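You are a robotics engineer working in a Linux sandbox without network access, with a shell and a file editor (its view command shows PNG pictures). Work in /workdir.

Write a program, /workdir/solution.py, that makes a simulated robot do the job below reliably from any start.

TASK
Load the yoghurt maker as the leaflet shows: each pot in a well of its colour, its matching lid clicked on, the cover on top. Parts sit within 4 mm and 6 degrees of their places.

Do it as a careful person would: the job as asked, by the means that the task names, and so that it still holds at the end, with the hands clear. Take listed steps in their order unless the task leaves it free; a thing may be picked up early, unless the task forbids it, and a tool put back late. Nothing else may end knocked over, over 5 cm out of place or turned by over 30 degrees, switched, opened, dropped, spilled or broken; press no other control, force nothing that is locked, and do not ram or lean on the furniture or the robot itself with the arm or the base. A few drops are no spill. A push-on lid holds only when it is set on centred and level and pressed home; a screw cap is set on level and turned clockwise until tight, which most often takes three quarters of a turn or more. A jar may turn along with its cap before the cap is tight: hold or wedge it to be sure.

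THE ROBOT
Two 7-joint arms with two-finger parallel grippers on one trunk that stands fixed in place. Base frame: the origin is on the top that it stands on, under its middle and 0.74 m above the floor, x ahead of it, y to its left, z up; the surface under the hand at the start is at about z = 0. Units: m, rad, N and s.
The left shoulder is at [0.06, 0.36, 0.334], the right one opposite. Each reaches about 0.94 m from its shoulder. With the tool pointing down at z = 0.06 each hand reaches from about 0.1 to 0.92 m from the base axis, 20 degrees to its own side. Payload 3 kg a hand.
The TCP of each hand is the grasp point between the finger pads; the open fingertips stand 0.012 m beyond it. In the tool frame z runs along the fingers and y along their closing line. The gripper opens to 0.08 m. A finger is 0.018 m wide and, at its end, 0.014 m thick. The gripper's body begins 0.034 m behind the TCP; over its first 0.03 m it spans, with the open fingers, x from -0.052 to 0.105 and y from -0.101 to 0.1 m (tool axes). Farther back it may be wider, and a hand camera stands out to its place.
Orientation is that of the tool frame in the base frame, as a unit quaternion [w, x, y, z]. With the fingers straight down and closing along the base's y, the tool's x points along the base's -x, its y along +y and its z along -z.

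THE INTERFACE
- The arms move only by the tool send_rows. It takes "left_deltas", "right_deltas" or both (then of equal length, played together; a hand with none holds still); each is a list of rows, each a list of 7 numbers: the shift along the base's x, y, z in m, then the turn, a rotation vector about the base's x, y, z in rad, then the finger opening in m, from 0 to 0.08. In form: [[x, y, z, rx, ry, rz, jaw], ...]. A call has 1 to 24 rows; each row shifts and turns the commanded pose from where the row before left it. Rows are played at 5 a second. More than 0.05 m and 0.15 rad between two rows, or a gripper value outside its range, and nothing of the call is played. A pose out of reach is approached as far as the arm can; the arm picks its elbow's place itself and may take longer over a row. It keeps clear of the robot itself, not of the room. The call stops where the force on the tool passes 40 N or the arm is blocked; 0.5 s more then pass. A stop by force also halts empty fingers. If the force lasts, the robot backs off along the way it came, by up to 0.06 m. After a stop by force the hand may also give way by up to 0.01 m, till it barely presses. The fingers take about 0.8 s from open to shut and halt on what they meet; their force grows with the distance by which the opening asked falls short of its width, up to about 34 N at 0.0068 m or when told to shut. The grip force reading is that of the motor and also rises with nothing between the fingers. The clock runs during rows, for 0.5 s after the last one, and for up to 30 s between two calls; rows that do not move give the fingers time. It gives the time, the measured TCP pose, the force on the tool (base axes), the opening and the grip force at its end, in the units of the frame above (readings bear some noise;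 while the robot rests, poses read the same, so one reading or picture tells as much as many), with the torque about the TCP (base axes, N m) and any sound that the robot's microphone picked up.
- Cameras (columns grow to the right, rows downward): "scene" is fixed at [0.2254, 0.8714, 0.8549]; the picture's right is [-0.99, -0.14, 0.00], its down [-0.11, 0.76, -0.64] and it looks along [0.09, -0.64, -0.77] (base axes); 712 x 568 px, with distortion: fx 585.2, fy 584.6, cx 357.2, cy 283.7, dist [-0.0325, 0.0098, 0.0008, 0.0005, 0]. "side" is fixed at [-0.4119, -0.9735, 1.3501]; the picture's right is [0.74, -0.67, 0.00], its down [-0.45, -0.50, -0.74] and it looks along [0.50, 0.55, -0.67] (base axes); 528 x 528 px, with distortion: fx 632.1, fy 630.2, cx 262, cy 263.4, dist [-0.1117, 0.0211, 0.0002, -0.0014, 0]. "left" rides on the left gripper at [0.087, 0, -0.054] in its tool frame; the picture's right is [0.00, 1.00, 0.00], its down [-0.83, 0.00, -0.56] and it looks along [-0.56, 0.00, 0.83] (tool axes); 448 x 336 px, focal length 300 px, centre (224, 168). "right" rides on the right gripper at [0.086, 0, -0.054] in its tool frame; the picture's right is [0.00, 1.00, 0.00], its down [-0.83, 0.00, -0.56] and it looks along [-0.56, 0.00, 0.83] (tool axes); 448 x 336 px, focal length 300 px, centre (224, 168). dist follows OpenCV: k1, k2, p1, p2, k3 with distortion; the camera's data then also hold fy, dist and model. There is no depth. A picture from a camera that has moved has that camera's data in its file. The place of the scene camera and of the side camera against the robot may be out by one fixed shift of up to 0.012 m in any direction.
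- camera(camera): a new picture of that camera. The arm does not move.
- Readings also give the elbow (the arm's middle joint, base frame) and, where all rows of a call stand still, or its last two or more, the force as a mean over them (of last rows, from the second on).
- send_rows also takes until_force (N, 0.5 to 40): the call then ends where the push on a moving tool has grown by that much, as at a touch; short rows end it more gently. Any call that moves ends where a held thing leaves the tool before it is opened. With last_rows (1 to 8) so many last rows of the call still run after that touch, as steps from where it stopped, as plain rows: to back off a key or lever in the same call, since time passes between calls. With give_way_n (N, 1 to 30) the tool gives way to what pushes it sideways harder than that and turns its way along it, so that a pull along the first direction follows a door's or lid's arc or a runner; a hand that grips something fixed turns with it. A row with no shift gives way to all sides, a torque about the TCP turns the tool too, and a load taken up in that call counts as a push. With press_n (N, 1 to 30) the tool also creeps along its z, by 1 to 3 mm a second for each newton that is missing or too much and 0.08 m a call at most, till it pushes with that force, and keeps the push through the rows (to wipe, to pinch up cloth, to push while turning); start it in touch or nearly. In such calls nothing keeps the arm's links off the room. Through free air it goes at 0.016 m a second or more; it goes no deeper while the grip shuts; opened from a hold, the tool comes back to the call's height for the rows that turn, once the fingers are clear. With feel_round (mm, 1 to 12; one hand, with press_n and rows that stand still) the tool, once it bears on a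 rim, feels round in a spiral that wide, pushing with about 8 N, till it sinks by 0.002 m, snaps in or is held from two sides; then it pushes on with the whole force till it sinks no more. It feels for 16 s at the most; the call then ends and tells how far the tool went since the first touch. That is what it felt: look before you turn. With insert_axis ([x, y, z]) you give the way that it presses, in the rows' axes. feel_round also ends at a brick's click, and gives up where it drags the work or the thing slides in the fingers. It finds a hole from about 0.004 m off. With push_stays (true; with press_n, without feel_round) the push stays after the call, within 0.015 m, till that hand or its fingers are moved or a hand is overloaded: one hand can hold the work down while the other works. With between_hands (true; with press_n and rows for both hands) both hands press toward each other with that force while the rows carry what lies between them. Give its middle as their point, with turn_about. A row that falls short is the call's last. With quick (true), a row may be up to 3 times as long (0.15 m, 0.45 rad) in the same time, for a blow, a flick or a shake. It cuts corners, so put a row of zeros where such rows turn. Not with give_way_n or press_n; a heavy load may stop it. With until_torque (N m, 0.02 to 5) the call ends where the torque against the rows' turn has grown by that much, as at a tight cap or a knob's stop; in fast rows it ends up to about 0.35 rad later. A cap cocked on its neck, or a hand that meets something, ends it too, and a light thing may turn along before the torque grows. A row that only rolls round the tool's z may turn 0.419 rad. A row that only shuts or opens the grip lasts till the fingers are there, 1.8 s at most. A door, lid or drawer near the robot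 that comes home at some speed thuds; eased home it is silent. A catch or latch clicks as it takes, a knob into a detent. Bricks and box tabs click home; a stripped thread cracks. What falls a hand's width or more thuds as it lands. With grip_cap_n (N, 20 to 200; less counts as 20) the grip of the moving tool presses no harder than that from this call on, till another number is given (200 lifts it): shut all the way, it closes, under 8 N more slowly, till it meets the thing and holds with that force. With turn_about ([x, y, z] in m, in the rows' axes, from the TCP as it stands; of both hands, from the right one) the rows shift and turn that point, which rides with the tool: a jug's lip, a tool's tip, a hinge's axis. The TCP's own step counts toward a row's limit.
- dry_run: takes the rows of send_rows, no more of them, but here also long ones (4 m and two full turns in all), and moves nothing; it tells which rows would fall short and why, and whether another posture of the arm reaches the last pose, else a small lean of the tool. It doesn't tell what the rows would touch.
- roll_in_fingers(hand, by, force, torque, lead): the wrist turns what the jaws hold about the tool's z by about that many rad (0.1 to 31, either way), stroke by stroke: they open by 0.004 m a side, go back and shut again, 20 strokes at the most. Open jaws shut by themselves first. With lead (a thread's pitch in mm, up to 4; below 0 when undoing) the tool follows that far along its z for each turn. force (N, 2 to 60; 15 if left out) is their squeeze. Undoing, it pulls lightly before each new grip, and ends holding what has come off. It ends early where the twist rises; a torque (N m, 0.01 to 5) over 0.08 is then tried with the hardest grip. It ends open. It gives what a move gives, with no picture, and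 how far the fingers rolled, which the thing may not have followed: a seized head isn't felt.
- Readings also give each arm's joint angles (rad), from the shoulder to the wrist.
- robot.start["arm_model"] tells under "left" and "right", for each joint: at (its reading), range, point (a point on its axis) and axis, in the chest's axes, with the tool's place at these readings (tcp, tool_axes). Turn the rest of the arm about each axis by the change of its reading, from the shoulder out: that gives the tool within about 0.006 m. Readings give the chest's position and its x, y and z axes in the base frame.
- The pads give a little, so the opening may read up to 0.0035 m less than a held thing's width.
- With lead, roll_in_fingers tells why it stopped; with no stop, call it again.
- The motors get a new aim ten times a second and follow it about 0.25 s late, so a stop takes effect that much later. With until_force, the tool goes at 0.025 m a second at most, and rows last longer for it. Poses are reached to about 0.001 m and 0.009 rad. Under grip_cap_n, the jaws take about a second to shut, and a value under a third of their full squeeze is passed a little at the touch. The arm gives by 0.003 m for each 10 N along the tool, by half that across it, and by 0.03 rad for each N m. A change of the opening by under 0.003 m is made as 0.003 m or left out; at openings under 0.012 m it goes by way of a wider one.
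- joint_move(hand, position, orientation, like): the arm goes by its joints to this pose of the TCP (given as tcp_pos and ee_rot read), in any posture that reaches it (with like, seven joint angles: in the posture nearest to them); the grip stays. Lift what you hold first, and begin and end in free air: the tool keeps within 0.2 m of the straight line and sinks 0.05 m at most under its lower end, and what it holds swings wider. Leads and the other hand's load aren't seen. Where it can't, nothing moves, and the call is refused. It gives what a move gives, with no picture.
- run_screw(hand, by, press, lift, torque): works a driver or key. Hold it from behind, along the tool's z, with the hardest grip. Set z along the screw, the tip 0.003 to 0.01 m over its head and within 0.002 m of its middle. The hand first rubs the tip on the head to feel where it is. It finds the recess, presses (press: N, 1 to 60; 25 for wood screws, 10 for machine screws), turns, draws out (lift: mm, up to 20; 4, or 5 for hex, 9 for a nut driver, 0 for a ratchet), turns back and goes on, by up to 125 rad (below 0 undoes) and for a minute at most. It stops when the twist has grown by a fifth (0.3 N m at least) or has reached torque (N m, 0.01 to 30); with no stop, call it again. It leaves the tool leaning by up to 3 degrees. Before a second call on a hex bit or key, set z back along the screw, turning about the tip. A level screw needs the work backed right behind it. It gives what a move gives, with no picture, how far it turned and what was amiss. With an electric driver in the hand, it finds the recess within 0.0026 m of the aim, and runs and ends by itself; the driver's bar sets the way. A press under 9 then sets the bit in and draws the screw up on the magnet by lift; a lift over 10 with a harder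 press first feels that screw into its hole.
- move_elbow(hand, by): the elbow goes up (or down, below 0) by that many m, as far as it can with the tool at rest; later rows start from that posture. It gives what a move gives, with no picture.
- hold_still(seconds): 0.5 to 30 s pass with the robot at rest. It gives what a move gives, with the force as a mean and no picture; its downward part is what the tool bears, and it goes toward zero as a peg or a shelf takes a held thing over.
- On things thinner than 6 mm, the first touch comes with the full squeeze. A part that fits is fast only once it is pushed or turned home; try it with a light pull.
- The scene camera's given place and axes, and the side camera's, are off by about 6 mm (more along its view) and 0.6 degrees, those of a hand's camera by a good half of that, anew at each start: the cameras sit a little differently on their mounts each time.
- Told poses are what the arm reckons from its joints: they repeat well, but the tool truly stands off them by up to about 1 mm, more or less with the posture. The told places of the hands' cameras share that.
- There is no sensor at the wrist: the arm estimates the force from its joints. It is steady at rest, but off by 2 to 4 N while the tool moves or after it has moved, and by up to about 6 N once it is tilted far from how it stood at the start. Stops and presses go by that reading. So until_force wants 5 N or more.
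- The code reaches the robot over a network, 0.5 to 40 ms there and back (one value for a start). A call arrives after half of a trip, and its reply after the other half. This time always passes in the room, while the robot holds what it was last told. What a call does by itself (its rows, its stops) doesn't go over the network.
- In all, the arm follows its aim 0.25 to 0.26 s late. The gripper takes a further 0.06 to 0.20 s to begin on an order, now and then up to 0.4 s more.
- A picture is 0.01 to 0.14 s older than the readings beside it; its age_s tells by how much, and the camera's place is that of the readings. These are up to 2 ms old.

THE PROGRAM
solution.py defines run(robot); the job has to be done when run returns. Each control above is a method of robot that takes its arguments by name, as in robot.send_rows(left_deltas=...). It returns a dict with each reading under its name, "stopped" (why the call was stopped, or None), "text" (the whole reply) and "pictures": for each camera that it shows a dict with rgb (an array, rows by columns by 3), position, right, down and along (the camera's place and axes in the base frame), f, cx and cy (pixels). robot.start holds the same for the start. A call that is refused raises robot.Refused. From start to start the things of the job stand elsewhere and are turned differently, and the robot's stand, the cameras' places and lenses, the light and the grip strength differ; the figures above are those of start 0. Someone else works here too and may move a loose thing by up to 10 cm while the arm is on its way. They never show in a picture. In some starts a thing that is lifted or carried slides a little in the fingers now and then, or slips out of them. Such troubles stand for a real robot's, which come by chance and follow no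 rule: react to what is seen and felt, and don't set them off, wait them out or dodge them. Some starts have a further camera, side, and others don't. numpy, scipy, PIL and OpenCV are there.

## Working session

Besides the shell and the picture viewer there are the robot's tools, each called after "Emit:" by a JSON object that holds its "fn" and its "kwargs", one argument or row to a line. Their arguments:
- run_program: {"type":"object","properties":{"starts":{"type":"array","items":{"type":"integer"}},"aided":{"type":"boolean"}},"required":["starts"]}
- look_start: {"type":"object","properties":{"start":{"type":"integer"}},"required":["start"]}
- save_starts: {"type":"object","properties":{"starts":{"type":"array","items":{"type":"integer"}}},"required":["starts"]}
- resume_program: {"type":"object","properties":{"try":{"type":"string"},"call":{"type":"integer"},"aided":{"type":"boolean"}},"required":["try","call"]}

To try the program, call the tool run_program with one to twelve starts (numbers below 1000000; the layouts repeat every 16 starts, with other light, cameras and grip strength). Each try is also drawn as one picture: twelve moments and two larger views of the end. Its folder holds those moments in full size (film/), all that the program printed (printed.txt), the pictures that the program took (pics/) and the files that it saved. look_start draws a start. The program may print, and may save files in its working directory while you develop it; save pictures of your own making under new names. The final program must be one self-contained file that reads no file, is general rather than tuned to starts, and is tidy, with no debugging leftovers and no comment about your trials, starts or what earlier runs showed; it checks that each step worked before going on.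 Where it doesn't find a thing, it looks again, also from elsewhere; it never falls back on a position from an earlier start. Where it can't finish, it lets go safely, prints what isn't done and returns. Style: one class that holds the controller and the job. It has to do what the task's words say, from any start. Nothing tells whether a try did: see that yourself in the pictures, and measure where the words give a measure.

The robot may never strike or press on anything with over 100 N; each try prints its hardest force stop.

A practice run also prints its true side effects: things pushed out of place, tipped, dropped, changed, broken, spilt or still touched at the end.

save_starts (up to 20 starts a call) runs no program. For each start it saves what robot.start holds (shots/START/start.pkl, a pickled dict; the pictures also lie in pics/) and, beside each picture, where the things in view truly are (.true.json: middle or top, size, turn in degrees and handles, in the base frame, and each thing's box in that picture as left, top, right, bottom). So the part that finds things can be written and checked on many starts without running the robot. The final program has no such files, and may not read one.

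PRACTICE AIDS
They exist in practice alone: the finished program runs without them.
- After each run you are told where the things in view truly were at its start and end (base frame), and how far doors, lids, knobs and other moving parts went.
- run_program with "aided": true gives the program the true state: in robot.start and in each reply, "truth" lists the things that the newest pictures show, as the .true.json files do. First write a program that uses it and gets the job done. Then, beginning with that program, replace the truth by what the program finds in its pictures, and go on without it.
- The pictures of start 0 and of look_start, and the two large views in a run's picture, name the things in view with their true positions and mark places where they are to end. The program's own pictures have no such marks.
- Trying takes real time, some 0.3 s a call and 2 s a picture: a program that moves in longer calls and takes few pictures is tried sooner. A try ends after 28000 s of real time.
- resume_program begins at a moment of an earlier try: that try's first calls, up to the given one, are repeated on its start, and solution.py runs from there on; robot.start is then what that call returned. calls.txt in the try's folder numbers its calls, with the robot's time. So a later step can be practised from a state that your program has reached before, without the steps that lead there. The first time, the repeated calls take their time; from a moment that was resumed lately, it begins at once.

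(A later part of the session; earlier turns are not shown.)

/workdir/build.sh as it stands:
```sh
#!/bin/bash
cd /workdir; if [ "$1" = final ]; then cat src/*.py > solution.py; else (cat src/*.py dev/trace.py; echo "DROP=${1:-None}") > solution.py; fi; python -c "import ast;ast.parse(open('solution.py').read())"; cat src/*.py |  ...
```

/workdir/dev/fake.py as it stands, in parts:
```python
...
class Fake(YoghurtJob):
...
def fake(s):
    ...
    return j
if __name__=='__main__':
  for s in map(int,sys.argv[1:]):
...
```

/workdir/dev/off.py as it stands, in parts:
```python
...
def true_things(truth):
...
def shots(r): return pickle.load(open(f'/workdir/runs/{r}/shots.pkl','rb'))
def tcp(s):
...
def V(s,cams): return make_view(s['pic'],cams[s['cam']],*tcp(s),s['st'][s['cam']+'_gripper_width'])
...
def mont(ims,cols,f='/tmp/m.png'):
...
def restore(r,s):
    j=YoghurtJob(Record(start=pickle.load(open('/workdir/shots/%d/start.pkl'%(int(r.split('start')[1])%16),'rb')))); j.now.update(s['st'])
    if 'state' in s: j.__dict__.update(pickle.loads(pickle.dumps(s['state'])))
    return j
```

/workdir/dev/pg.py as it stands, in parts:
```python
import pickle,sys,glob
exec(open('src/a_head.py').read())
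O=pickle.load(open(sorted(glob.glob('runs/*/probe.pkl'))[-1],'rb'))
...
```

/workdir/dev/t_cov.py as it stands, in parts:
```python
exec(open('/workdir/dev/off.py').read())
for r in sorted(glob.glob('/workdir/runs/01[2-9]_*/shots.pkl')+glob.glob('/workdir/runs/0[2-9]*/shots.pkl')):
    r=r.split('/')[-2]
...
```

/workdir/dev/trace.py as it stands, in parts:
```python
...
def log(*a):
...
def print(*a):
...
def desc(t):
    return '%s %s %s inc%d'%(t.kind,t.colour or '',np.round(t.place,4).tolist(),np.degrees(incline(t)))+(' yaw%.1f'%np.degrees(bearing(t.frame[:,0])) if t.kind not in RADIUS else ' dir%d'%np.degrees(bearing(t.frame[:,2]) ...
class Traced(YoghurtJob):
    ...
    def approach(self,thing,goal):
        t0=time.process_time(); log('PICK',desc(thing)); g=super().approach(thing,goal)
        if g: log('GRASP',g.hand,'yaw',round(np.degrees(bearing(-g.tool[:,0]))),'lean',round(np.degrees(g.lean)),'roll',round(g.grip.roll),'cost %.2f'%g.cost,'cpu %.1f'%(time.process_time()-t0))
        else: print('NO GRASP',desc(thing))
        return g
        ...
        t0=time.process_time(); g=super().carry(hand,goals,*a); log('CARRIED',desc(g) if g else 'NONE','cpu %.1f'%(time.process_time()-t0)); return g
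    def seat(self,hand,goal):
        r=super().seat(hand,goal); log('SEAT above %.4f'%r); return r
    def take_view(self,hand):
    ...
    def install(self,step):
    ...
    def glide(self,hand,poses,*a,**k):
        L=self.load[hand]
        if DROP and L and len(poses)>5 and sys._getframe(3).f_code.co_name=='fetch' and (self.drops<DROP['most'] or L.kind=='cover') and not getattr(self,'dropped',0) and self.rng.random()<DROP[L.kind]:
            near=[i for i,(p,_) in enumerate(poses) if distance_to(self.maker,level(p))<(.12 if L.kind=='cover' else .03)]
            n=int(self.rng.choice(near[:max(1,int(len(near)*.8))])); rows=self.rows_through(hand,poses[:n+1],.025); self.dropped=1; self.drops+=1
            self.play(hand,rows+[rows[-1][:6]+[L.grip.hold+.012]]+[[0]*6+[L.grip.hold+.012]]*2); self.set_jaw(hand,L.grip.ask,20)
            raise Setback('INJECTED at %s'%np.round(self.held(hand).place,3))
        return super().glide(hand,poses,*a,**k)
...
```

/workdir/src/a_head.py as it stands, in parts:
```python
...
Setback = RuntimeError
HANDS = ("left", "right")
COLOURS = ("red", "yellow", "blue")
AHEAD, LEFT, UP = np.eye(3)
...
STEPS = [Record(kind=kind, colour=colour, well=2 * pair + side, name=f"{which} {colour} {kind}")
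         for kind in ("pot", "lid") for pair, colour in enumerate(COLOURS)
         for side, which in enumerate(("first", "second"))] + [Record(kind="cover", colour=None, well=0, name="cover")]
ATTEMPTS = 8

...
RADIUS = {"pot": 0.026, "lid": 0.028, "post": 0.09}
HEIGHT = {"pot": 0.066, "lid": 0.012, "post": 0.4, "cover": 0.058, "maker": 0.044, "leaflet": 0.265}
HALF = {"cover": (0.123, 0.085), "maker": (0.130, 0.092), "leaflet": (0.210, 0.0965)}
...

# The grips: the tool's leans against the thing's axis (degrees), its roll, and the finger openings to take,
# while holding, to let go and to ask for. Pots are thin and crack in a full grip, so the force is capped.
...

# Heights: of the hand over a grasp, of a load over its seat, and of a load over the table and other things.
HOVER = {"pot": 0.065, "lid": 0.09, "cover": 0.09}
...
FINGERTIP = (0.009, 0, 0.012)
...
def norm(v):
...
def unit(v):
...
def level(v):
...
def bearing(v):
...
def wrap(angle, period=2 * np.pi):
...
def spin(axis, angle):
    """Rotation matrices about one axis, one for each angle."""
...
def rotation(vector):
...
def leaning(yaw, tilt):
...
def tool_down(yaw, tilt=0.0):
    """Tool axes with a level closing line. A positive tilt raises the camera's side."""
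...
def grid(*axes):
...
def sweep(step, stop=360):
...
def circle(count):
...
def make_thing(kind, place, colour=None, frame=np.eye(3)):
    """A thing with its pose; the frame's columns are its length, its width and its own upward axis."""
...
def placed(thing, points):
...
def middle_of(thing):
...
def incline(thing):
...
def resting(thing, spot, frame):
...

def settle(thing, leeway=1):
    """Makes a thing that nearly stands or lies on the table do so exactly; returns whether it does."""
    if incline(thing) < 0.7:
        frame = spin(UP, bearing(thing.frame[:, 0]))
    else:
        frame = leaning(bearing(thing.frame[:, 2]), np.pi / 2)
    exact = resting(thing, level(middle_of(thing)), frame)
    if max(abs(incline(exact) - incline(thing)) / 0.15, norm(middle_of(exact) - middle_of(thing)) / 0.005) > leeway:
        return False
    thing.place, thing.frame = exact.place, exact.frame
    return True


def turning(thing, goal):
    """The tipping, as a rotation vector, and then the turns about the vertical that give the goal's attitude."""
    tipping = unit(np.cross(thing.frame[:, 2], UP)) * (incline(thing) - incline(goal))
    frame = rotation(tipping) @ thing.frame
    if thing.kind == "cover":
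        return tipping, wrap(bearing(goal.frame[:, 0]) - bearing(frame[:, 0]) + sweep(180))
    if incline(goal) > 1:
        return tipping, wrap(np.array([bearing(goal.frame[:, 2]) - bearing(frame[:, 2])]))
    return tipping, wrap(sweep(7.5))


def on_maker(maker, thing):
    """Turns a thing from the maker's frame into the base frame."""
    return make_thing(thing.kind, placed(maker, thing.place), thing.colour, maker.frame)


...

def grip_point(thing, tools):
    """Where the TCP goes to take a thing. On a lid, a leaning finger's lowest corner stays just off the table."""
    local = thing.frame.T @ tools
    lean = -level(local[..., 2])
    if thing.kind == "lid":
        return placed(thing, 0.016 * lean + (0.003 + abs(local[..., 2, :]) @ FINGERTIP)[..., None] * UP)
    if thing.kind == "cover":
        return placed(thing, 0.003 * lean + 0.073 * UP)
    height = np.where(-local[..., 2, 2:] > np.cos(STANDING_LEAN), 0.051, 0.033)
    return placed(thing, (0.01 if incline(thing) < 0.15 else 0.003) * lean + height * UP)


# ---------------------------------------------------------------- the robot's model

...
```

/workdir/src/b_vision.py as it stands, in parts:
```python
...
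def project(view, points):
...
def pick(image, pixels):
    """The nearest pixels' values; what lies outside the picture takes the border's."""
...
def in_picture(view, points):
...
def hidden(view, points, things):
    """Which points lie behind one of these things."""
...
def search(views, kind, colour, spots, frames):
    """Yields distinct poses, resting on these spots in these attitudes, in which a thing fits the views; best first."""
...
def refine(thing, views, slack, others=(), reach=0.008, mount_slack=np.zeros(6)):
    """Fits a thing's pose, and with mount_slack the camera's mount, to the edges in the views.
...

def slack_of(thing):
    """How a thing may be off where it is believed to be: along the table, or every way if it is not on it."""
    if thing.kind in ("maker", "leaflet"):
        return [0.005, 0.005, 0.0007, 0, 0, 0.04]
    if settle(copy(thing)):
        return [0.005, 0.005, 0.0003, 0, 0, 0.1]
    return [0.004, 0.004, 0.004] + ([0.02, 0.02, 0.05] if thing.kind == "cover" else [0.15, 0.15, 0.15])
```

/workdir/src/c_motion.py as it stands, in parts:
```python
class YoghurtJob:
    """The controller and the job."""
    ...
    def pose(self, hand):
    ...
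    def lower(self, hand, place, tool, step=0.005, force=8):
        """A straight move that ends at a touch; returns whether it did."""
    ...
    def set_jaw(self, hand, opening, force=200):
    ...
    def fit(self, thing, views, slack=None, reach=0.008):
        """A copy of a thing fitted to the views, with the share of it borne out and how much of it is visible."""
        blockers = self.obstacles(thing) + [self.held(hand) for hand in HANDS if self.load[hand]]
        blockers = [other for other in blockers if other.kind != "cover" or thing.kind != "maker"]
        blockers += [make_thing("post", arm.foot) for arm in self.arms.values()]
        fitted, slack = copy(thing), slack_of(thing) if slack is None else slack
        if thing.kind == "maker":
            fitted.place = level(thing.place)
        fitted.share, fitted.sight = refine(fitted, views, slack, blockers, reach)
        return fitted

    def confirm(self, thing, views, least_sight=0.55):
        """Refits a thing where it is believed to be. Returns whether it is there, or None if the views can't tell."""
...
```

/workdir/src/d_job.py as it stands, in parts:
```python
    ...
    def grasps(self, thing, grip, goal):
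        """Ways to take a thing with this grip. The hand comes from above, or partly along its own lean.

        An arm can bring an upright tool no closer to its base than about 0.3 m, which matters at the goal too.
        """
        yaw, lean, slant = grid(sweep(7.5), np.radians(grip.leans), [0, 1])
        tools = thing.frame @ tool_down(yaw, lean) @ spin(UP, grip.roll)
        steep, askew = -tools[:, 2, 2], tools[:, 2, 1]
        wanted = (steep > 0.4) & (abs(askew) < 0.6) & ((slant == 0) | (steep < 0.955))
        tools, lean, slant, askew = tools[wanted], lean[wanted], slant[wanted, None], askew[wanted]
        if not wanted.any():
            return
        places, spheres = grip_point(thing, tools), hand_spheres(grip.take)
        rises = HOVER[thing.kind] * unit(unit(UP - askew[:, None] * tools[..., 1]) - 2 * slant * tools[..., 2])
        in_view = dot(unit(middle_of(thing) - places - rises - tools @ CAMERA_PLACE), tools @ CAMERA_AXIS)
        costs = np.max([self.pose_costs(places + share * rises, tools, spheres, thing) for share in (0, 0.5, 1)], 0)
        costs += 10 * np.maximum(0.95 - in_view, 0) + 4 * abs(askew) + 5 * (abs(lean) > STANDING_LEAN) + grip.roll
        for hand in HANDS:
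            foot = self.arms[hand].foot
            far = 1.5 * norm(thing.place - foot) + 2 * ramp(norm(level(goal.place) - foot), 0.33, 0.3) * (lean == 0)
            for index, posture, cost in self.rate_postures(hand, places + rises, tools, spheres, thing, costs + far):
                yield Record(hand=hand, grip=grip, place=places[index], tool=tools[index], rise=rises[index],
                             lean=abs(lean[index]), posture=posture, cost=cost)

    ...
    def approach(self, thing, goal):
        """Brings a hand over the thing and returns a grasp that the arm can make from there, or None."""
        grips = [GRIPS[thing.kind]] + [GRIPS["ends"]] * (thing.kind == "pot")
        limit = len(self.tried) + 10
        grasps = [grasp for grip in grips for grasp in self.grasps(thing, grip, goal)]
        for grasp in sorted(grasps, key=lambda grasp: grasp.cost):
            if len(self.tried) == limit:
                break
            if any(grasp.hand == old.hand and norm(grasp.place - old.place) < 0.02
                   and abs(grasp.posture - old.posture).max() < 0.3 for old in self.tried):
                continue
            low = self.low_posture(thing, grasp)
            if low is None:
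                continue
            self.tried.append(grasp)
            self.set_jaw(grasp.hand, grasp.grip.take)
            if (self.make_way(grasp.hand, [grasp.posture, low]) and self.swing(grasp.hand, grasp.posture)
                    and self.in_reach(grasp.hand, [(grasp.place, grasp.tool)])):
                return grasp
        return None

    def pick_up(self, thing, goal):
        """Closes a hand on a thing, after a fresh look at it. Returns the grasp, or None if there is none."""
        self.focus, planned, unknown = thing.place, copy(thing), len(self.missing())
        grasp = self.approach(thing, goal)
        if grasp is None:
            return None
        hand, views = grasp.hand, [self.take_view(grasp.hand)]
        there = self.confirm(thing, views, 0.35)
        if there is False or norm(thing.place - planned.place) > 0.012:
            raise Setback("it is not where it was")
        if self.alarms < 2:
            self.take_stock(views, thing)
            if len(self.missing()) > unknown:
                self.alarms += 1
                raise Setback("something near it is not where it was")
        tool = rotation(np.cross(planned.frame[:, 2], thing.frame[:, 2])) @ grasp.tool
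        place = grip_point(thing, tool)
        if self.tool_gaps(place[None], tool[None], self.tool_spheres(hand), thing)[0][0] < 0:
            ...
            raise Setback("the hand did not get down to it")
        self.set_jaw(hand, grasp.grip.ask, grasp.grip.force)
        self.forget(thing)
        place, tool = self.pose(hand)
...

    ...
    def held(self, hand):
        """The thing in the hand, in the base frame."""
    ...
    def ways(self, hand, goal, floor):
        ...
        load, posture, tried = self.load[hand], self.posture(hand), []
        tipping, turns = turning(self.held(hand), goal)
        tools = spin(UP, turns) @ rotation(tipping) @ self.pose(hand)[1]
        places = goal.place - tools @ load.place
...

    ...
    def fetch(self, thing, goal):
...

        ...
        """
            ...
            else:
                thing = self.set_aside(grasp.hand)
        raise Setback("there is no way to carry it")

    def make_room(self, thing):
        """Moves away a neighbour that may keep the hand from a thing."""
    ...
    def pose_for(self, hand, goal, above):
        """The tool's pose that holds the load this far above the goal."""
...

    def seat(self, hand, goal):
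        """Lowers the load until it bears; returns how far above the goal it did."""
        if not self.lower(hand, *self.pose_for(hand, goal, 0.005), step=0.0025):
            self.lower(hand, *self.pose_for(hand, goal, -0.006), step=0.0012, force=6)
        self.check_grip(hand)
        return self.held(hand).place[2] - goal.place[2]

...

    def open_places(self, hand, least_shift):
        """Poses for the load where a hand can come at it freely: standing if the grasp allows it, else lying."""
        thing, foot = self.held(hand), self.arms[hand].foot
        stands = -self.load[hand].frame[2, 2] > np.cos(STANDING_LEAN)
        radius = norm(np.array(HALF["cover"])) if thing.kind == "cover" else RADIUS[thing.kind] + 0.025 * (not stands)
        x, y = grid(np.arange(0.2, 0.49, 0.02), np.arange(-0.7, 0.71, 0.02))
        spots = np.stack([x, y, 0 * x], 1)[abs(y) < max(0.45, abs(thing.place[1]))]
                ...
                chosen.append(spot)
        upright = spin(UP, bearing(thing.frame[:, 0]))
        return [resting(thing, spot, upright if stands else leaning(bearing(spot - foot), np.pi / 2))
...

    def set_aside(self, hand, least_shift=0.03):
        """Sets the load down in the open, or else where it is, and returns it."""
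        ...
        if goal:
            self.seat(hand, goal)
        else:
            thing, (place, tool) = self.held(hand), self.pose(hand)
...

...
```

Emit:
{"fn": "run_program", "kwargs": {
  "starts": [61,49,50,54],
  "aided": true
}}

```text
start 61: the program ran to its end; ended at 370 s after 265 calls; force stops 0; side effects: none; picture: runs/018_start61/film.png
truly, at the start (base frame, m): yoghurt maker middle [0.315, -0.088, 0.022], turned -89.0 degrees; strawberry pot middle [0.147, 0.191, 0.033], turned -165.0 degrees; strawberry pot middle [0.461, 0.12, 0.033], turned 4.0 degrees; mango pot middle [0.253, 0.208, 0.033], turned 75.0 degrees; mango pot middle [0.133, 0.012, 0.033], turned 55.0 degrees; plain pot middle [0.206, 0.104, 0.033], turned 118.0 degrees; plain pot middle [0.26, 0.345, 0.033], turned 145.0 degrees; clear cover middle [0.566, -0.357, 0.04], turned 119.0 degrees; red lid middle [0.222, -0.363, 0.006], turned 58.0 degrees; red lid middle [0.285, -0.581, 0.006], turned 120.0 degrees; yellow lid middle [0.151, -0.147, 0.006], turned -95.0 degrees; yellow lid middle [0.378, -0.49, 0.006], turned -67.0 degrees; blue lid middle [0.152, -0.248, 0.006], turned -61.0 degrees; blue lid middle [0.373, -0.295, 0.006], turned -171.0 degrees; leaflet middle [0.615, 0.095, 0.133], turned -92.0 degrees
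truly, at the end (base frame, m): yoghurt maker middle [0.315, -0.088, 0.022], turned -89.0 degrees; strawberry pot middle [0.352, -0.011, 0.047], turned 143.0 degrees; strawberry pot middle [0.275, -0.013, 0.047], turned -18.0 degrees; mango pot middle [0.253, 0.208, 0.033], turned 75.0 degrees; mango pot middle [0.28, -0.087, 0.052], turned 70.0 degrees; plain pot middle [0.206, 0.104, 0.033], turned 118.0 degrees; plain pot middle [0.26, 0.345, 0.033], turned 145.0 degrees; clear cover middle [0.566, -0.357, 0.04], turned 119.0 degrees; red lid middle [0.222, -0.363, 0.006], turned 58.0 degrees; red lid middle [0.285, -0.581, 0.006], turned 120.0 degrees; yellow lid middle [0.32, 0.12, 0.006], turned 137.0 degrees; yellow lid middle [0.378, -0.49, 0.006], turned -67.0 degrees; blue lid middle [0.152, -0.248, 0.006], turned -61.0 degrees; blue lid middle [0.373, -0.295, 0.006], turned -171.0 degrees
first yellow pot: INJECTED at [ 0.253 -0.076  0.065]
STRAY pot yellow [0.2521, -0.0877, 0.0336] inc57 dir3 0.93 1.96 cpu 2.6
  true mango pot [0.28, -0.087, 0.052] tilt 57
NO GRASP pot yellow [0.253, -0.0871, 0.0335] inc57 dir3
NO GRASP pot yellow [0.253, -0.0871, 0.0335] inc57 dir3
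first yellow pot: there is no way to reach it
  true mango pot [0.28, -0.087, 0.052] tilt 57
NO GRASP pot yellow [0.2533, -0.0871, 0.0331] inc57 dir3
first yellow pot: there is no way to reach it
  true mango pot [0.28, -0.087, 0.052] tilt 57
NO GRASP pot yellow [0.2534, -0.0871, 0.0331] inc57 dir3
first yellow pot: there is no way to reach it
  true mango pot [0.28, -0.087, 0.052] tilt 57
NO GRASP pot yellow [0.2532, -0.0871, 0.0331] inc57 dir3
first yellow pot: there is no way to reach it
  true mango pot [0.28, -0.087, 0.052] tilt 57
NO GRASP pot yellow [0.2534, -0.087, 0.033] inc57 dir3
first yellow pot: there is no way to reach it
  true mango pot [0.28, -0.087, 0.052] tilt 57
NO GRASP pot yellow [0.2533, -0.087, 0.0332] inc57 dir3
first yellow pot: there is no way to reach it
  true mango pot [0.28, -0.087, 0.052] tilt 57
NO GRASP pot yellow [0.2534, -0.0871, 0.0331] inc57 dir3
first yellow pot: there is no way to reach it
Not done: first yellow pot, second yellow pot, first blue pot, second blue pot, first red lid, second red lid, first yellow lid, second yellow lid, first blue lid, second blue lid, cover
cpu 29

start 49: the program ran to its end; ended at 1364 s after 937 calls; force stops 0; side effects: none; picture: runs/018_start49/film.png
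truly, at the start (base frame, m): yoghurt maker middle [0.353, 0.019, 0.022], turned -86.0 degrees; strawberry pot middle [0.191, 0.412, 0.033], turned 88.0 degrees; strawberry pot middle [0.24, 0.236, 0.033], turned 168.0 degrees; mango pot middle [0.309, 0.311, 0.033], turned 92.0 degrees; mango pot middle [0.144, 0.1, 0.033], turned 143.0 degrees; plain pot middle [0.39, 0.387, 0.033], turned -93.0 degrees; plain pot middle [0.379, 0.472, 0.033], turned 157.0 degrees; clear cover middle [0.577, -0.169, 0.04], turned -93.0 degrees; red lid middle [0.182, -0.196, 0.006], turned 38.0 degrees; red lid middle [0.369, -0.219, 0.006], turned -71.0 degrees; yellow lid middle [0.165, -0.016, 0.006], turned 37.0 degrees; yellow lid middle [0.369, -0.347, 0.006], turned -176.0 degrees; blue lid middle [0.226, -0.482, 0.006], turned 4.0 degrees; blue lid middle [0.203, -0.314, 0.006], turned -30.0 degrees; leaflet middle [0.601, 0.195, 0.133], turned -94.0 degrees
truly, at the end (base frame, m): 
first red pot: INJECTED at [0.308 0.109 0.065]
STRAY pot red [0.3072, 0.1146, 0.0331] inc56 dir-85 0.98 2.53 cpu 2.9
  true strawberry pot [0.309, 0.088, 0.052] tilt 56
first blue pot: INJECTED at [0.317 0.047 0.098]
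second yellow lid: INJECTED at [ 0.384 -0.089  0.098]
first blue lid: it is not in the fingers
first blue lid: INJECTED at [ 0.32  -0.1    0.109]
first blue lid: it does not go all the way down
first blue lid: it does not go all the way down
  true blue lid [0.359, -0.2, 0.006] tilt 180
first blue lid: it does not go all the way down
  true blue lid [0.36, -0.2, 0.006] tilt 180
first blue lid: it does not go all the way down
  true blue lid [0.36, -0.2, 0.006] tilt 180
first blue lid: it does not go all the way down
  true blue lid [0.36, -0.199, 0.006] tilt 180
first blue lid: it does not go all the way down
Not done: first blue lid, second blue lid, cover
cpu 54

start 50: the program ran to its end; ended at 447 s after 330 calls; force stops 0; side effects: none; picture: runs/018_start50/film.png
truly, at the start (base frame, m): yoghurt maker middle [0.315, 0.104, 0.022], turned -88.0 degrees; strawberry pot middle [0.122, 0.059, 0.033], turned -3.0 degrees; strawberry pot middle [0.315, 0.418, 0.033], turned 155.0 degrees; mango pot middle [0.401, 0.411, 0.033], turned -145.0 degrees; mango pot middle [0.134, 0.252, 0.033], turned -14.0 degrees; plain pot middle [0.099, 0.536, 0.033], turned -110.0 degrees; plain pot middle [0.324, 0.309, 0.033], turned -156.0 degrees; clear cover middle [0.585, -0.112, 0.04], turned -178.0 degrees; red lid middle [0.273, -0.215, 0.006], turned -176.0 degrees; red lid middle [0.164, -0.065, 0.006], turned -121.0 degrees; yellow lid middle [0.196, -0.302, 0.006], turned -122.0 degrees; yellow lid middle [0.316, -0.121, 0.006], turned 152.0 degrees; blue lid middle [0.07, -0.187, 0.006], turned 0.0 degrees; blue lid middle [0.388, -0.269, 0.006], turned 47.0 degrees; leaflet middle [0.592, 0.274, 0.133], turned -83.0 degrees
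truly, at the end (base frame, m): yoghurt maker middle [0.315, 0.104, 0.022], turned -88.0 degrees; strawberry pot middle [0.274, 0.18, 0.047], turned -34.0 degrees; strawberry pot middle [0.351, 0.182, 0.047], turned 162.0 degrees; mango pot middle [0.277, 0.103, 0.047], turned 155.0 degrees; mango pot middle [0.349, 0.107, 0.051], turned -83.0 degrees; plain pot middle [0.099, 0.536, 0.033], turned -110.0 degrees; plain pot middle [0.324, 0.309, 0.033], turned -156.0 degrees; clear cover middle [0.585, -0.112, 0.04], turned -178.0 degrees; red lid middle [0.273, -0.215, 0.006], turned -176.0 degrees; red lid middle [0.164, -0.065, 0.006], turned -121.0 degrees; yellow lid middle [0.196, -0.302, 0.006], turned -122.0 degrees; yellow lid middle [0.316, -0.121, 0.006], turned 152.0 degrees; blue lid middle [0.07, -0.187, 0.006], turned 0.0 degrees; blue lid middle [0.388, -0.269, 0.006], turned 47.0 degrees
second yellow pot: INJECTED at [0.353 0.105 0.065]
STRAY pot yellow [0.377, 0.1085, 0.0339] inc57 dir-178 0.96 2.82 cpu 4.0
  true mango pot [0.349, 0.107, 0.051] tilt 58
NO GRASP pot yellow [0.377, 0.1085, 0.0339] inc57 dir-178
second yellow pot: there is no way to reach it
  true mango pot [0.349, 0.107, 0.051] tilt 58
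NO GRASP pot yellow [0.377, 0.1084, 0.0337] inc57 dir-178
second yellow pot: there is no way to reach it
  true mango pot [0.349, 0.107, 0.051] tilt 58
NO GRASP pot yellow [0.3772, 0.1085, 0.0341] inc57 dir-177
second yellow pot: there is no way to reach it
  true mango pot [0.349, 0.107, 0.051] tilt 58
NO GRASP pot yellow [0.377, 0.1086, 0.0336] inc57 dir-177
second yellow pot: there is no way to reach it
  true mango pot [0.349, 0.107, 0.051] tilt 58
NO GRASP pot yellow [0.3771, 0.1085, 0.0338] inc57 dir-178
second yellow pot: there is no way to reach it
  true mango pot [0.349, 0.107, 0.051] tilt 58
NO GRASP pot yellow [0.3771, 0.1083, 0.0339] inc57 dir-178
second yellow pot: there is no way to reach it
  true mango pot [0.349, 0.107, 0.051] tilt 58
NO GRASP pot yellow [0.3769, 0.1083, 0.0337] inc57 dir-178
second yellow pot: there is no way to reach it
Not done: second yellow pot, first blue pot, second blue pot, first red lid, second red lid, first yellow lid, second yellow lid, first blue lid, second blue lid, cover
cpu 33

start 54: the program ran to its end; ended at 889 s after 641 calls; force stops 0; side effects: none; picture: runs/018_start54/film.png
truly, at the start (base frame, m): yoghurt maker middle [0.35, -0.152, 0.022], turned 83.0 degrees; strawberry pot middle [0.129, -0.185, 0.033], turned 53.0 degrees; strawberry pot middle [0.303, 0.138, 0.033], turned 141.0 degrees; mango pot middle [0.361, 0.035, 0.033], turned -173.0 degrees; mango pot middle [0.167, 0.014, 0.033], turned 119.0 degrees; plain pot middle [0.105, 0.173, 0.033], turned -90.0 degrees; plain pot middle [0.253, 0.033, 0.033], turned -6.0 degrees; clear cover middle [0.538, -0.472, 0.04], turned 104.0 degrees; red lid middle [0.342, -0.582, 0.006], turned -170.0 degrees; red lid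 middle [0.343, -0.409, 0.006], turned 157.0 degrees; yellow lid middle [0.1, -0.639, 0.006], turned -3.0 degrees; yellow lid middle [0.191, -0.64, 0.006], turned -80.0 degrees; blue lid middle [0.314, -0.695, 0.006], turned -174.0 degrees; blue lid middle [0.269, -0.495, 0.006], turned -12.0 degrees; leaflet middle [0.604, -0.021, 0.133], turned -89.0 degrees
truly, at the end (base frame, m): yoghurt maker middle [0.35, -0.152, 0.022], turned 83.0 degrees; strawberry pot middle [0.304, -0.223, 0.047], turned 108.0 degrees; strawberry pot middle [0.38, -0.231, 0.047], turned -147.0 degrees; mango pot middle [0.389, -0.157, 0.047], turned -156.0 degrees; mango pot middle [0.313, -0.148, 0.047], turned 89.0 degrees; plain pot middle [0.322, -0.071, 0.047], turned -179.0 degrees; plain pot middle [0.396, -0.082, 0.047], turned -28.0 degrees; clear cover middle [0.538, -0.472, 0.04], turned 104.0 degrees; red lid middle [0.38, -0.231, 0.077], turned -110.0 degrees; red lid middle [0.304, -0.223, 0.077], turned -151.0 degrees; yellow lid middle [0.313, -0.148, 0.077], turned 124.0 degrees; yellow lid middle [0.389, -0.157, 0.077], turned -19.0 degrees; blue lid middle [0.383, -0.112, 0.064], turned 118.0 degrees; blue lid middle [0.269, -0.495, 0.006], turned -12.0 degrees
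first red pot: INJECTED at [ 0.334 -0.126  0.054]
first red pot: it is not where it was
second red pot: INJECTED at [ 0.288 -0.205  0.065]
STRAY pot red [0.2847, -0.2011, 0.0348] inc0 0.94 2.00 cpu 1.8
first yellow pot: INJECTED at [ 0.371 -0.041  0.065]
STRAY pot yellow [0.3821, -0.0587, 0.0366] inc0 0.90 3.00 cpu 3.0
first yellow lid: INJECTED at [ 0.386 -0.196  0.098]
STRAY lid yellow [0.3865, -0.2021, 0.0813] inc5 0.91 3.00 cpu 2.1
first blue lid: INJECTED at [ 0.389 -0.129  0.098]
STRAY lid blue [0.3848, -0.1067, 0.0591] inc84 dir-124 0.89 2.32 cpu 2.1
  true blue lid [0.383, -0.112, 0.064] tilt 95
NO GRASP lid blue [0.3848, -0.1067, 0.0591] inc84 dir-124
first blue lid: there is no way to reach it
  true blue lid [0.383, -0.112, 0.064] tilt 95
NO GRASP lid blue [0.3849, -0.1072, 0.0593] inc84 dir-125
first blue lid: there is no way to reach it
  true blue lid [0.383, -0.112, 0.064] tilt 95
NO GRASP lid blue [0.3846, -0.107, 0.0597] inc84 dir-124
first blue lid: there is no way to reach it
  true blue lid [0.383, -0.112, 0.064] tilt 95
NO GRASP lid blue [0.3851, -0.1072, 0.0594] inc84 dir-125
first blue lid: there is no way to reach it
  true blue lid [0.383, -0.112, 0.064] tilt 95
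NO GRASP lid blue [0.385, -0.107, 0.059] inc84 dir-124
first blue lid: there is no way to reach it
  true blue lid [0.383, -0.112, 0.064] tilt 95
NO GRASP lid blue [0.385, -0.107, 0.059] inc84 dir-125
first blue lid: there is no way to reach it
  true blue lid [0.383, -0.112, 0.064] tilt 95
NO GRASP lid blue [0.385, -0.1073, 0.0599] inc84 dir-125
first blue lid: there is no way to reach it
Not done: first blue lid, second blue lid, cover
cpu 56
```

```bash
cd /workdir; python - <<'E'
import glob,re,numpy as np
for f in sorted(glob.glob('runs/01[2348]_*/log.txt')):
    L=open(f).read().split('\n'); mk=None; kind=None
    for i,l in enumerate(L):
        m=re.search(r'STOCK.*maker  \[([-\d.]+), ([-\d.]+).*?yaw([-\d.]+)',l)
        if m: mk=np.array(list(map(float,m.groups())))
        if l.startswith('PICK'): kind=l.split()[1]
        if 'held thing left' in l or (l.startswith('>>') and 'not in the fingers' in l):
            k=i if 'held thing' in l else i-1
            m=re.search(r'\[([-\d.]+), ([-\d.]+), ([-\d.]+)\] w([\d.]+)',L[k])
            if not m: continue
            p=np.array(list(map(float,m.groups()))); a=np.radians(mk[2]); d=p[:2]-mk[:2]; loc=np.abs([d[0]*np.cos(a)+d[1]*np.sin(a),-d[0]*np.sin(a)+d[1]*np.cos(a)])
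            print(f.split('/')[1],kind,'z%.3f'%p[2],'w%.3f'%p[3],'outside maker by %.3f'%max(loc[0]-.13,loc[1]-.092),'left' if 'held thing' in l else 'empty')
E
```

```text
012_start12 pot z0.083 w0.044 outside maker by 0.159 left
012_start12 pot z0.084 w0.044 outside maker by 0.134 left
013_start21 lid z0.017 w0.044 outside maker by 0.400 empty
013_start29 pot z0.084 w0.045 outside maker by 0.118 left
013_start29 cover z0.104 w0.000 outside maker by 0.153 left
013_start30 pot z0.084 w0.044 outside maker by 0.212 left
013_start34 pot z0.083 w0.044 outside maker by 0.101 left
013_start34 pot z0.083 w0.044 outside maker by 0.075 left
013_start34 lid z0.013 w0.044 outside maker by 0.064 empty
013_start34 lid z0.013 w0.067 outside maker by 0.101 empty
013_start36 pot z0.082 w0.044 outside maker by 0.374 left
013_start36 cover z0.104 w0.000 outside maker by 0.186 left
013_start39 lid z0.025 w0.044 outside maker by 0.207 empty
013_start41 pot z0.118 w0.044 outside maker by 0.019 left
013_start41 lid z0.048 w0.044 outside maker by 0.369 left
014_start48 pot z0.102 w0.044 outside maker by 0.055 left
018_start49 lid z0.019 w0.044 outside maker by 0.370 empty
```

```bash
cd /workdir; cat > /tmp/a.py <<'E'
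exec(open('/workdir/dev/off.py').read())
ims=[]
def crop(s,p,r=60,k=3):
    j=Record(cameras=s['state']['cameras']); v=V(s,j.cameras); u=project(v,np.array(p)).round().astype(int)
    im=cv2.copyMakeBorder(s['pic']['rgb'][...,::-1],200,200,200,200,0)[u[1]+200-r:u[1]+200+r,u[0]+200-r:u[0]+200+r]
    return cv2.resize(np.ascontiguousarray(im[::-1,::-1]),(300,300),interpolation=cv2.INTER_CUBIC)
S=shots('018_start49'); F=[(i,s,t) for i,s in enumerate(S) for t in s['truth'] or [] if t['name']=='blue lid' and t['tilt']>170]
print([(i,s['name']) for i,s,t in F][:24])
F=[f for f in F if f[1]['name'] in('pick_up','look_at')][:5]
ims+=[crop(s,t['centre'],60 if s['name']=='pick_up' else 35) for i,s,t in F]
F=[(i,s,t) for i,s in enumerate(S) for t in s['truth'] or [] if t['name']=='blue lid' and t['tilt']<10 and s['name']=='pick_up' and norm((tcp(s)[0]-t['centre'])[:2])<.04][:2]
ims+=[crop(s,t['centre']) for i,s,t in F]
S=shots('018_start54'); ims+=[crop(s,[.383,-.112,.064],60) for s in S[-3:]]
S=shots('018_start50'); ims+=[crop(s,[.349,.107,.051],70) for s in S[-2:]]
mont(ims,4)
E
python /tmp/a.py
```

```text
[(86, 'sight_load'), (87, 'sight_load'), (88, 'sight_load'), (93, 'sight_load'), (94, 'sight_load'), (95, 'sight_load'), (96, 'look_at'), (97, 'look_at'), (98, 'look_at'), (99, 'pick_up'), (100, 'sight_load'), (101, 'sight_load'), (102, 'sight_load'), (103, 'look_at'), (104, 'look_at'), (105, 'look_at'), (106, 'pick_up'), (107, 'sight_load'), (108, 'sight_load'), (109, 'sight_load'), (110, 'look_at'), (111, 'look_at'), (112, 'look_at'), (113, 'pick_up')]
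```

View /tmp/m.png

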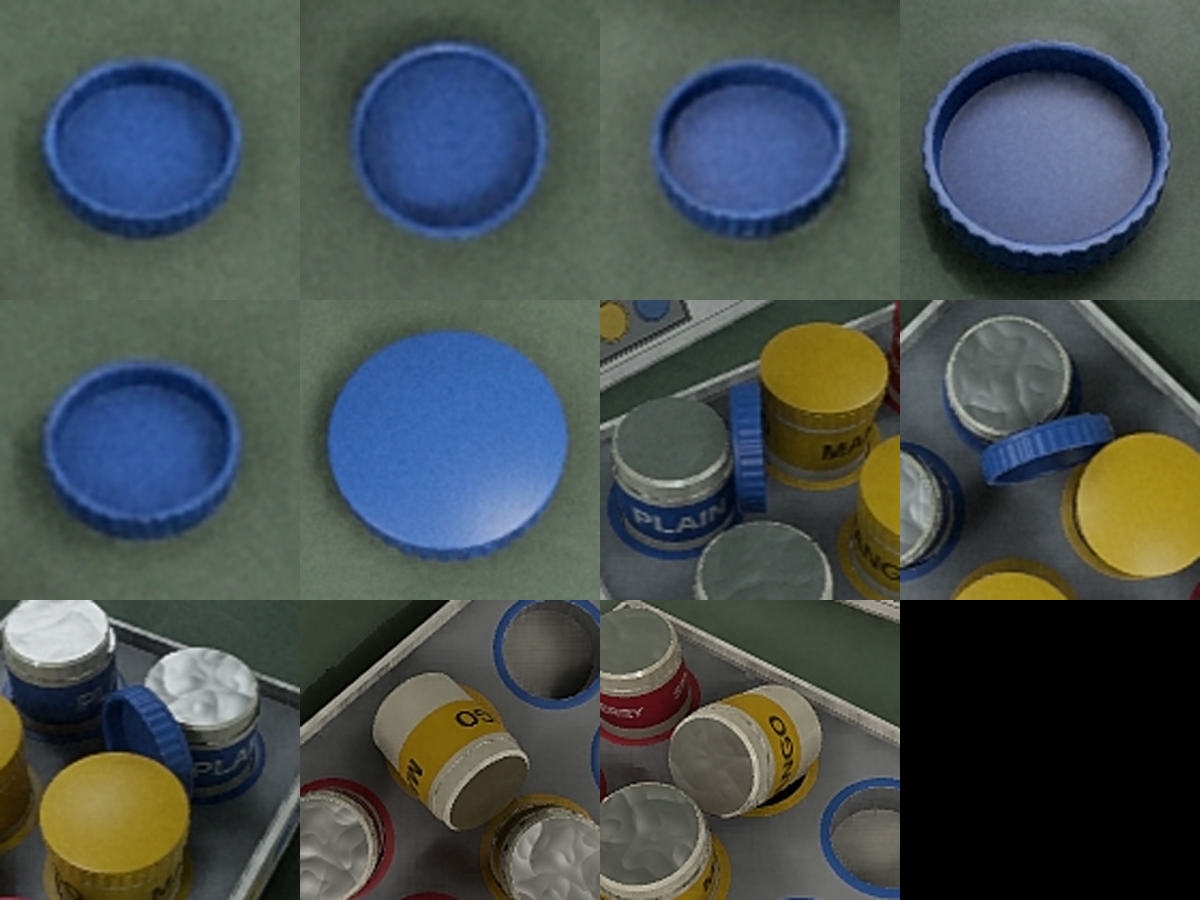

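```bash
cd /workdir; cat > dev/t_hollow.py <<'E'
exec(open('/workdir/dev/off.py').read())
def contrast(view,lid,others):
    # lid: hollow side towards the camera
    toward=unit(view.eye-middle_of(lid))@lid.frame
    far=circle(36)[circle(36)@unit(level(toward))<-0.5]
    wall=placed(lid,0.0255*far+0.006*UP); floor=placed(lid,0.018*far+0.0098*UP)
    seen=in_picture(view,wall)&in_picture(view,floor)&~hidden(view,wall,others)&~hidden(view,floor,others)
    if seen.sum()<4: return None
    g=lambda p: pick(view.rgb,project(view,p[seen])).sum(1)
    return np.median(g(wall)/g(floor)),-toward[2],norm(view.eye-lid.place)
R={0:[],1:[]}
for f in sorted(glob.glob('/workdir/runs/01[2-9]_*/shots.pkl')+glob.glob('/workdir/runs/0[2-9]*/shots.pkl')):
    r=f.split('/')[-2]; S=shots(r)
    for i,s in enumerate(S):
        if s['name'] not in('pick_up','look_at') or 'state' not in s or not s['truth'] or not all(c.calibrated for c in s['state']['cameras'].values()): continue
        T=true_things(s['truth']); v=None
        for t in T:
            if t.kind!='lid' or 10<t.tilt<170 or t.place[2]>.003: continue
            v=v or V(s,s['state']['cameras'])
            if not in_picture(v,t.place) or norm(v.eye-t.place)>.6: continue
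            lid=make_thing('lid',t.place+[0,0,.012],t.colour,np.diag([1.,-1,-1]))
            c=contrast(v,lid,[o for o in T if o is not t and o.kind!='cover'])
            if c: R[int(t.tilt>90)].append((*c,COLOURS.index(t.colour)))
pickle.dump(R,open('/tmp/R.pkl','wb'))
A=np.array(R[0]); print(len(A))
for lo,hi in((0,.25),(.25,.45),(.45,.6)):
  for a,b in((0,.5),(.5,.7),(.7,.9),(.9,.97),(.97,1)):
    m=(A[:,2]>lo)&(A[:,2]<=hi)&(A[:,1]>a)&(A[:,1]<=b)
    if m.any(): print(lo,a,m.sum(),np.percentile(A[m,0],[0,1,5,50,100]).round(2))
print(np.array(R[1]).round(2)[:14,:3].tolist())
E
python dev/t_hollow.py
```

```text
506
0 0 1 [0.99 0.99 0.99 0.99 0.99]
0 0.5 27 [0.83 0.84 0.86 0.97 1.02]
0 0.7 105 [0.86 0.88 0.91 0.97 1.07]
0 0.9 19 [0.88 0.88 0.9  0.95 0.97]
0 0.97 30 [0.92 0.93 0.95 0.96 1.02]
0.25 0 11 [0.87 0.87 0.87 1.04 1.09]
0.25 0.5 18 [0.86 0.87 0.9  1.01 1.1 ]
0.25 0.7 80 [0.81 0.85 0.88 0.96 1.  ]
0.25 0.9 21 [0.91 0.91 0.91 0.97 1.01]
0.25 0.97 8 [0.96 0.96 0.96 0.98 1.  ]
0.45 0.5 44 [0.88 0.88 0.9  0.96 1.03]
0.45 0.7 54 [0.88 0.89 0.89 0.96 1.  ]
0.45 0.9 64 [0.89 0.89 0.9  0.96 1.02]
0.45 0.97 24 [0.89 0.89 0.9  0.98 1.03]
[[0.6, 0.83, 0.37], [0.82, 1.0, 0.37], [0.51, 0.82, 0.37], [0.18, 0.87, 0.17], [0.62, 0.82, 0.37], [0.82, 1.0, 0.37], [0.45, 0.82, 0.37], [0.44, 0.87, 0.17], [0.59, 0.83, 0.37], [0.83, 1.0, 0.37], [0.48, 0.82, 0.37], [0.44, 0.87, 0.17], [0.57, 0.83, 0.37], [0.87, 1.0, 0.37]]
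```

```bash
cd /workdir; cat > dev/sub.py <<'E'
def sub(f,a,b):
    s=open(f).read(); assert s.count(a)==1,(f,a,s.count(a)); open(f,'w').write(s.replace(a,b))
def between(f,a,b,new):
    s=open(f).read(); i=s.index(a); k=s.index(b,i); open(f,'w').write(s[:i]+new+s[k:])
A,B,C,D,T,F='src/a_head.py','src/b_vision.py','src/c_motion.py','src/d_job.py','dev/trace.py','dev/fake.py'
E
python - <<'E'
exec(open('dev/sub.py').read())
sub(A,'ATTEMPTS = 8','ATTEMPTS = 10')
between(A,"# The grips: the tool's leans","# Heights: of the hand",'''# The tool's leans against a thing's axis (degrees). With the last four, an upturned lid can be stood on its edge.
LEANS = (0, -10, 10, -20, 20, -26, -30, -33, 30, -40, 40, 46, -48, 50, 56, 63, -75, 75, -90, 90, -105, 105,
         -124, -130, 147, 150)
ENDWISE = (-90, 90)

# The grips, best first: the leans, how far the TCP stays back from the thing's axis, how high it is on that axis,
# and the finger openings to take, while holding and to let go. Endwise grips close along the axis.
GRIPS = [Record(**dict(zip(("kind", "leans", "back", "height", "take", "hold", "leave"), row))) for row in (
    ("pot", LEANS, 0.010, 0.051, 0.072, 0.0495, 0.062),
    ("pot", LEANS, 0.010, 0.051, 0.060, 0.0495, 0.060),
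    ("pot", ENDWISE, 0.010, 0.033, 0.080, 0.0645, 0.080),
    ("pot", LEANS, 0.020, 0.058, 0.059, 0.0495, 0.060),
    ("lid", LEANS, 0.016, 0.006, 0.074, 0.055, 0.066),
    ("lid", LEANS, 0.016, 0.006, 0.063, 0.055, 0.063),
    ("lid", ENDWISE, 0.024, 0.006, 0.026, 0.011, 0.080),
    ("lid", ENDWISE, 0.032, 0.006, 0.022, 0.011, 0.080),
    ("cover", (0, -10, 10, -20, 20), 0.003, 0.073, 0.060, 0.028, 0.045))]

# How far the fingers are asked to close beyond their hold, and the force's cap. Thin pots crack in a full grip.
SQUEEZE = {"pot": (0.0055, 20), "lid": (0.011, 20), "cover": (0.028, 200)}

# The greatest lean with which a thing is put in its place, and with which it can be stood on the table.
PLACING_LEAN, STANDING_LEAN = 0.4, 1.15

# The inclines in which a thing may be set down, best first. A lid falls flat from the second.
PARKING_INCLINES = {"pot": (0, np.pi / 2), "lid": (0, 0.96, 1.2, 1.45), "cover": (0,)}

''')
between(A,"def settle(","def on_maker",'''def settle(thing, leeway=1):
    """Makes a thing that nearly stands or lies on the table do so exactly; returns whether it does."""
    quarters = round(incline(thing) / (np.pi / 2))
    frame = leaning(bearing(thing.frame[:, 2 if quarters else 0]), quarters * np.pi / 2)
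    exact = resting(thing, level(middle_of(thing)), frame)
    if max(abs(incline(exact) - incline(thing)) / 0.15, norm(middle_of(exact) - middle_of(thing)) / 0.005) > leeway:
        return False
    thing.place, thing.frame = exact.place, exact.frame
    return True


def turning(thing, goal, tool):
    """The tipping, as a rotation vector, and then the turns about the vertical that give a held thing the goal's
    attitude. What is upside down is tipped by way of the hand's side."""
    high_side = thing.frame[:, 2] if incline(thing) < 2.9 else -tool[:, 2]
    tipping = unit(np.cross(high_side, UP)) * (incline(thing) - incline(goal))
    frame = rotation(tipping) @ thing.frame
    if thing.kind == "cover":
        return tipping, wrap(bearing(goal.frame[:, 0]) - bearing(frame[:, 0]) + sweep(180))
    if thing.kind == "pot" and incline(goal) > 1:
        return tipping, wrap(np.array([bearing(goal.frame[:, 2]) - bearing(frame[:, 2])]))
    return tipping, wrap(sweep(7.5))


''')
between(A,"def grip_point(","# ---------------------------------------------------------------- the robot's",'''def grip_point(thing, tools, grip):
    """Where the TCP goes to take a thing. On a lid, a leaning finger's lowest corner stays just off the table."""
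    local = thing.frame.T @ tools
    steep, back, height = -local[..., 2, 2:], grip.back, grip.height
    if thing.kind == "lid":
        height = height + np.sign(steep.round(2)) * (abs(local[..., 2:, :]) @ FINGERTIP - 0.003)
    if thing.kind == "pot":
        height = np.where(steep > np.cos(STANDING_LEAN), height, HEIGHT["pot"] / 2)
    if np.sin(incline(thing)) > 0.15 and (thing.kind == "pot" or grip.leans != ENDWISE):
        back *= 0.3
    return placed(thing, height * UP - back * level(local[..., 2]))


''')
sub(B,'''def slack_of(thing):''','''def orient(lid, views, others):
    """Turns a fitted lid over if the views show its hollow side, with the dark inner wall, in place of its top."""
    votes = 0
    for view in views:
        toward = (view.eye - middle_of(lid)) @ lid.frame
        side, far = np.sign(toward[2]), circle(36)[circle(36) @ unit(level(toward)) < -0.5]
        if norm(toward) < 0.45 and 0.45 < abs(unit(toward)[2]) < 0.95:
            wall, floor = placed(lid, 0.0255 * far + 0.006 * UP), placed(lid, 0.018 * far + (0.006 - 0.004 * side) * UP)
            seen = np.all([in_picture(view, points) & ~hidden(view, points, others) for points in (wall, floor)], 0)
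            if seen.sum() > 3:
                wall, floor = (pick(view.rgb, project(view, points[seen])).sum(1) + 1 for points in (wall, floor))
                votes += side * (1 if np.median(wall / floor) < 0.73 else -0.6)
    if votes > 0:
        lid.place, lid.frame = placed(lid, HEIGHT["lid"] * UP), lid.frame * [1, -1, -1]


def slack_of(thing):''')
sub(C,'''        fitted.share, fitted.sight = refine(fitted, views, slack, blockers, reach)
''','''        fitted.share, fitted.sight = refine(fitted, views, slack, blockers, reach)
        if thing.kind == "lid" and fitted.share > 0.7:
            orient(fitted, views, blockers)
''')
sub(D,'''        tools = thing.frame @ tool_down(yaw, lean) @ spin(UP, grip.roll)
        steep, askew = -tools[:, 2, 2], tools[:, 2, 1]
        wanted = (steep > 0.4) & (abs(askew) < 0.6) & ((slant == 0) | (steep < 0.955))
''','''        tools = thing.frame @ tool_down(yaw, lean) @ spin(UP, np.pi / 2 * (grip.leans == ENDWISE))
        steep, askew = -tools[:, 2, 2], tools[:, 2, 1]
        wanted = (steep > 0.4) & (abs(askew) < 0.75) & ((slant == 0) | (steep < 0.955))
''')
sub(D,'grip_point(thing, tools), hand_spheres','grip_point(thing, tools, grip), hand_spheres')
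sub(D,' + 5 * (abs(lean) > STANDING_LEAN) + grip.roll',' + 5 * (abs(lean) > STANDING_LEAN)')
between(D,"        grips = [GRIPS[thing.kind]]","            if len(self.tried) == limit",'''        limit = len(self.tried) + 10
        for grasp in (grasp for grip in GRIPS if grip.kind == thing.kind
                      for grasp in sorted(self.grasps(thing, grip, goal), key=lambda grasp: grasp.cost)):
''')
sub(D,'''        if there is False or norm(thing.place - planned.place) > 0.012:
''','''        if there is False or norm(thing.place - planned.place) > 0.012 or abs(incline(thing) - incline(planned)) > 0.3:
''')
sub(D,'place = grip_point(thing, tool)','place = grip_point(thing, tool, grasp.grip)')
sub(D,'''        self.set_jaw(hand, grasp.grip.ask, grasp.grip.force)
''','''        squeeze, force = SQUEEZE[thing.kind]
        self.set_jaw(hand, grasp.grip.hold - squeeze, force)
''')
sub(D,'turning(self.held(hand), goal)\n        tools =','turning(self.held(hand), goal, self.pose(hand)[1])\n        tools =')
sub(D,'turning(self.held(hand), goal)\n        tool =','turning(self.held(hand), goal, self.pose(hand)[1])\n        tool =')
sub(D,'''                thing = self.set_aside(grasp.hand)
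        raise''','''                thing = self.set_aside(grasp.hand)
                if not settle(thing):
                    raise Setback("it had to be tipped over")
        raise''')
sub(D,'''    def seat(self, hand, goal):
        """Lowers the load until it bears; returns how far above the goal it did."""
        if not self.lower(hand, *self.pose_for(hand, goal, 0.005), step=0.0025):
            self.lower(hand, *self.pose_for(hand, goal, -0.006), step=0.0012, force=6)
''','''    def seat(self, hand, goal, depth=0.006):
        """Lowers the load until it bears, at most this deep under the goal; returns how far above the goal it is."""
        if not self.lower(hand, *self.pose_for(hand, goal, 0.005), step=0.0025):
            self.lower(hand, *self.pose_for(hand, goal, -depth), step=0.0012, force=6)
''')
between(D,"    def open_places(","        x, y = grid(np.arange(0.2",'''    def open_places(self, hand, least_shift):
        """Poses for the load where a hand can come at it freely, as nearly upright as the grasp allows."""
        thing, foot = self.held(hand), self.arms[hand].foot
        stands = -self.load[hand].frame[2, 2] > np.cos(STANDING_LEAN)
        radius = norm(np.array(HALF["cover"])) if thing.kind == "cover" else RADIUS[thing.kind] + 0.025 * (not stands)
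''')
between(D,"        upright = spin(UP, bearing(thing.frame[:, 0]))","    def set_aside",'''        return [resting(thing, spot, leaning(bearing(spot - foot if tilt else thing.frame[:, 0]), tilt))
                for tilt in PARKING_INCLINES[thing.kind] if tilt < incline(thing) + 0.8 and (tilt or stands)
                for spot in chosen]

''')
sub(D,"            self.seat(hand, goal)\n","            self.seat(hand, goal, 0.001)\n")
sub(T,"'roll',round(g.grip.roll)","'grip',GRIPS.index(g.grip)"); sub(T,"def seat(self,hand,goal):\n        r=super().seat(hand,goal)","def seat(self,hand,goal,*a):\n        r=super().seat(hand,goal,*a)")
sub(T,"L.grip.ask,20","L.grip.hold-SQUEEZE[L.kind][0],20")
E
./build.sh; cat > dev/t_state.py <<'E'
# plan a recovery offline from a saved state
exec(open('/workdir/dev/fake.py').read().split("if __name__")[0])
def fake_at(r,i):
    s=shots(r)[i]; j=Fake(Record(start=pickle.load(open('/workdir/shots/%d/start.pkl'%(int(r.split('start')[1])%16),'rb')),Refused=KeyError)); j.ev=[]
    j.now.update(s['st']); j.__dict__.update(s['state']); j.load={h:None for h in HANDS}; return j,s
def desc(t): return '%s %s inc%d'%(t.kind,np.round(t.place,3).tolist(),np.degrees(incline(t)))
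def attempt(j,step):
    oc=j.carry; oa=j.approach
    def carry(h,goals,*a):
        g=oc(h,goals,*a); j.ev.append('->'+(desc(g) if g else 'None')); return g
    def approach(t,goal):
        g=oa(t,goal); j.ev.append('g%d'%GRIPS.index(g.grip) if g else ''); return g
    j.carry=carry; j.approach=approach; t0=time.time()
    try: j.install(step); j.ev.append('DONE')
    except Setback as e: j.ev.append(str(e))
    print(' '.join(j.ev),'%.0fs'%(time.time()-t0))
if __name__=='__main__':
  for r,k in(('018_start61',2),('018_start50',3),('018_start54',10)):
    j,s=fake_at(r,-1); attempt(j,STEPS[k])
  j,s=fake_at('018_start49',99); t=min(j.loose,key=lambda t:norm(t.place-[.36,-.2,0])); print(YoghurtJob.confirm(j,t,[V(s,j.cameras)]),desc(t)); j.loose=[u for u in j.loose if u is t or u.kind!='lid']; attempt(j,STEPS[10])
E
timeout 400 python dev/t_state.py
```

```text
pL56 g1 ->pot [0.48, -0.18, 0.0] inc0 pR0 g0 ->pot [0.278, -0.088, 0.014] inc0 DONE 2s
pL63 g1 ->pot [0.46, 0.12, 0.0] inc0 pL0 g0 ->pot [0.353, 0.106, 0.014] inc0 DONE 2s
NOGRASP  there is no way to reach it 0s
True lid [0.36, -0.2, 0.012] inc180
lR150 g4 ->lid [0.374, -0.242, 0.028] inc83 lR48 g4 ->lid [0.395, -0.261, 0.023] inc55 it had to be tipped over 1s
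```

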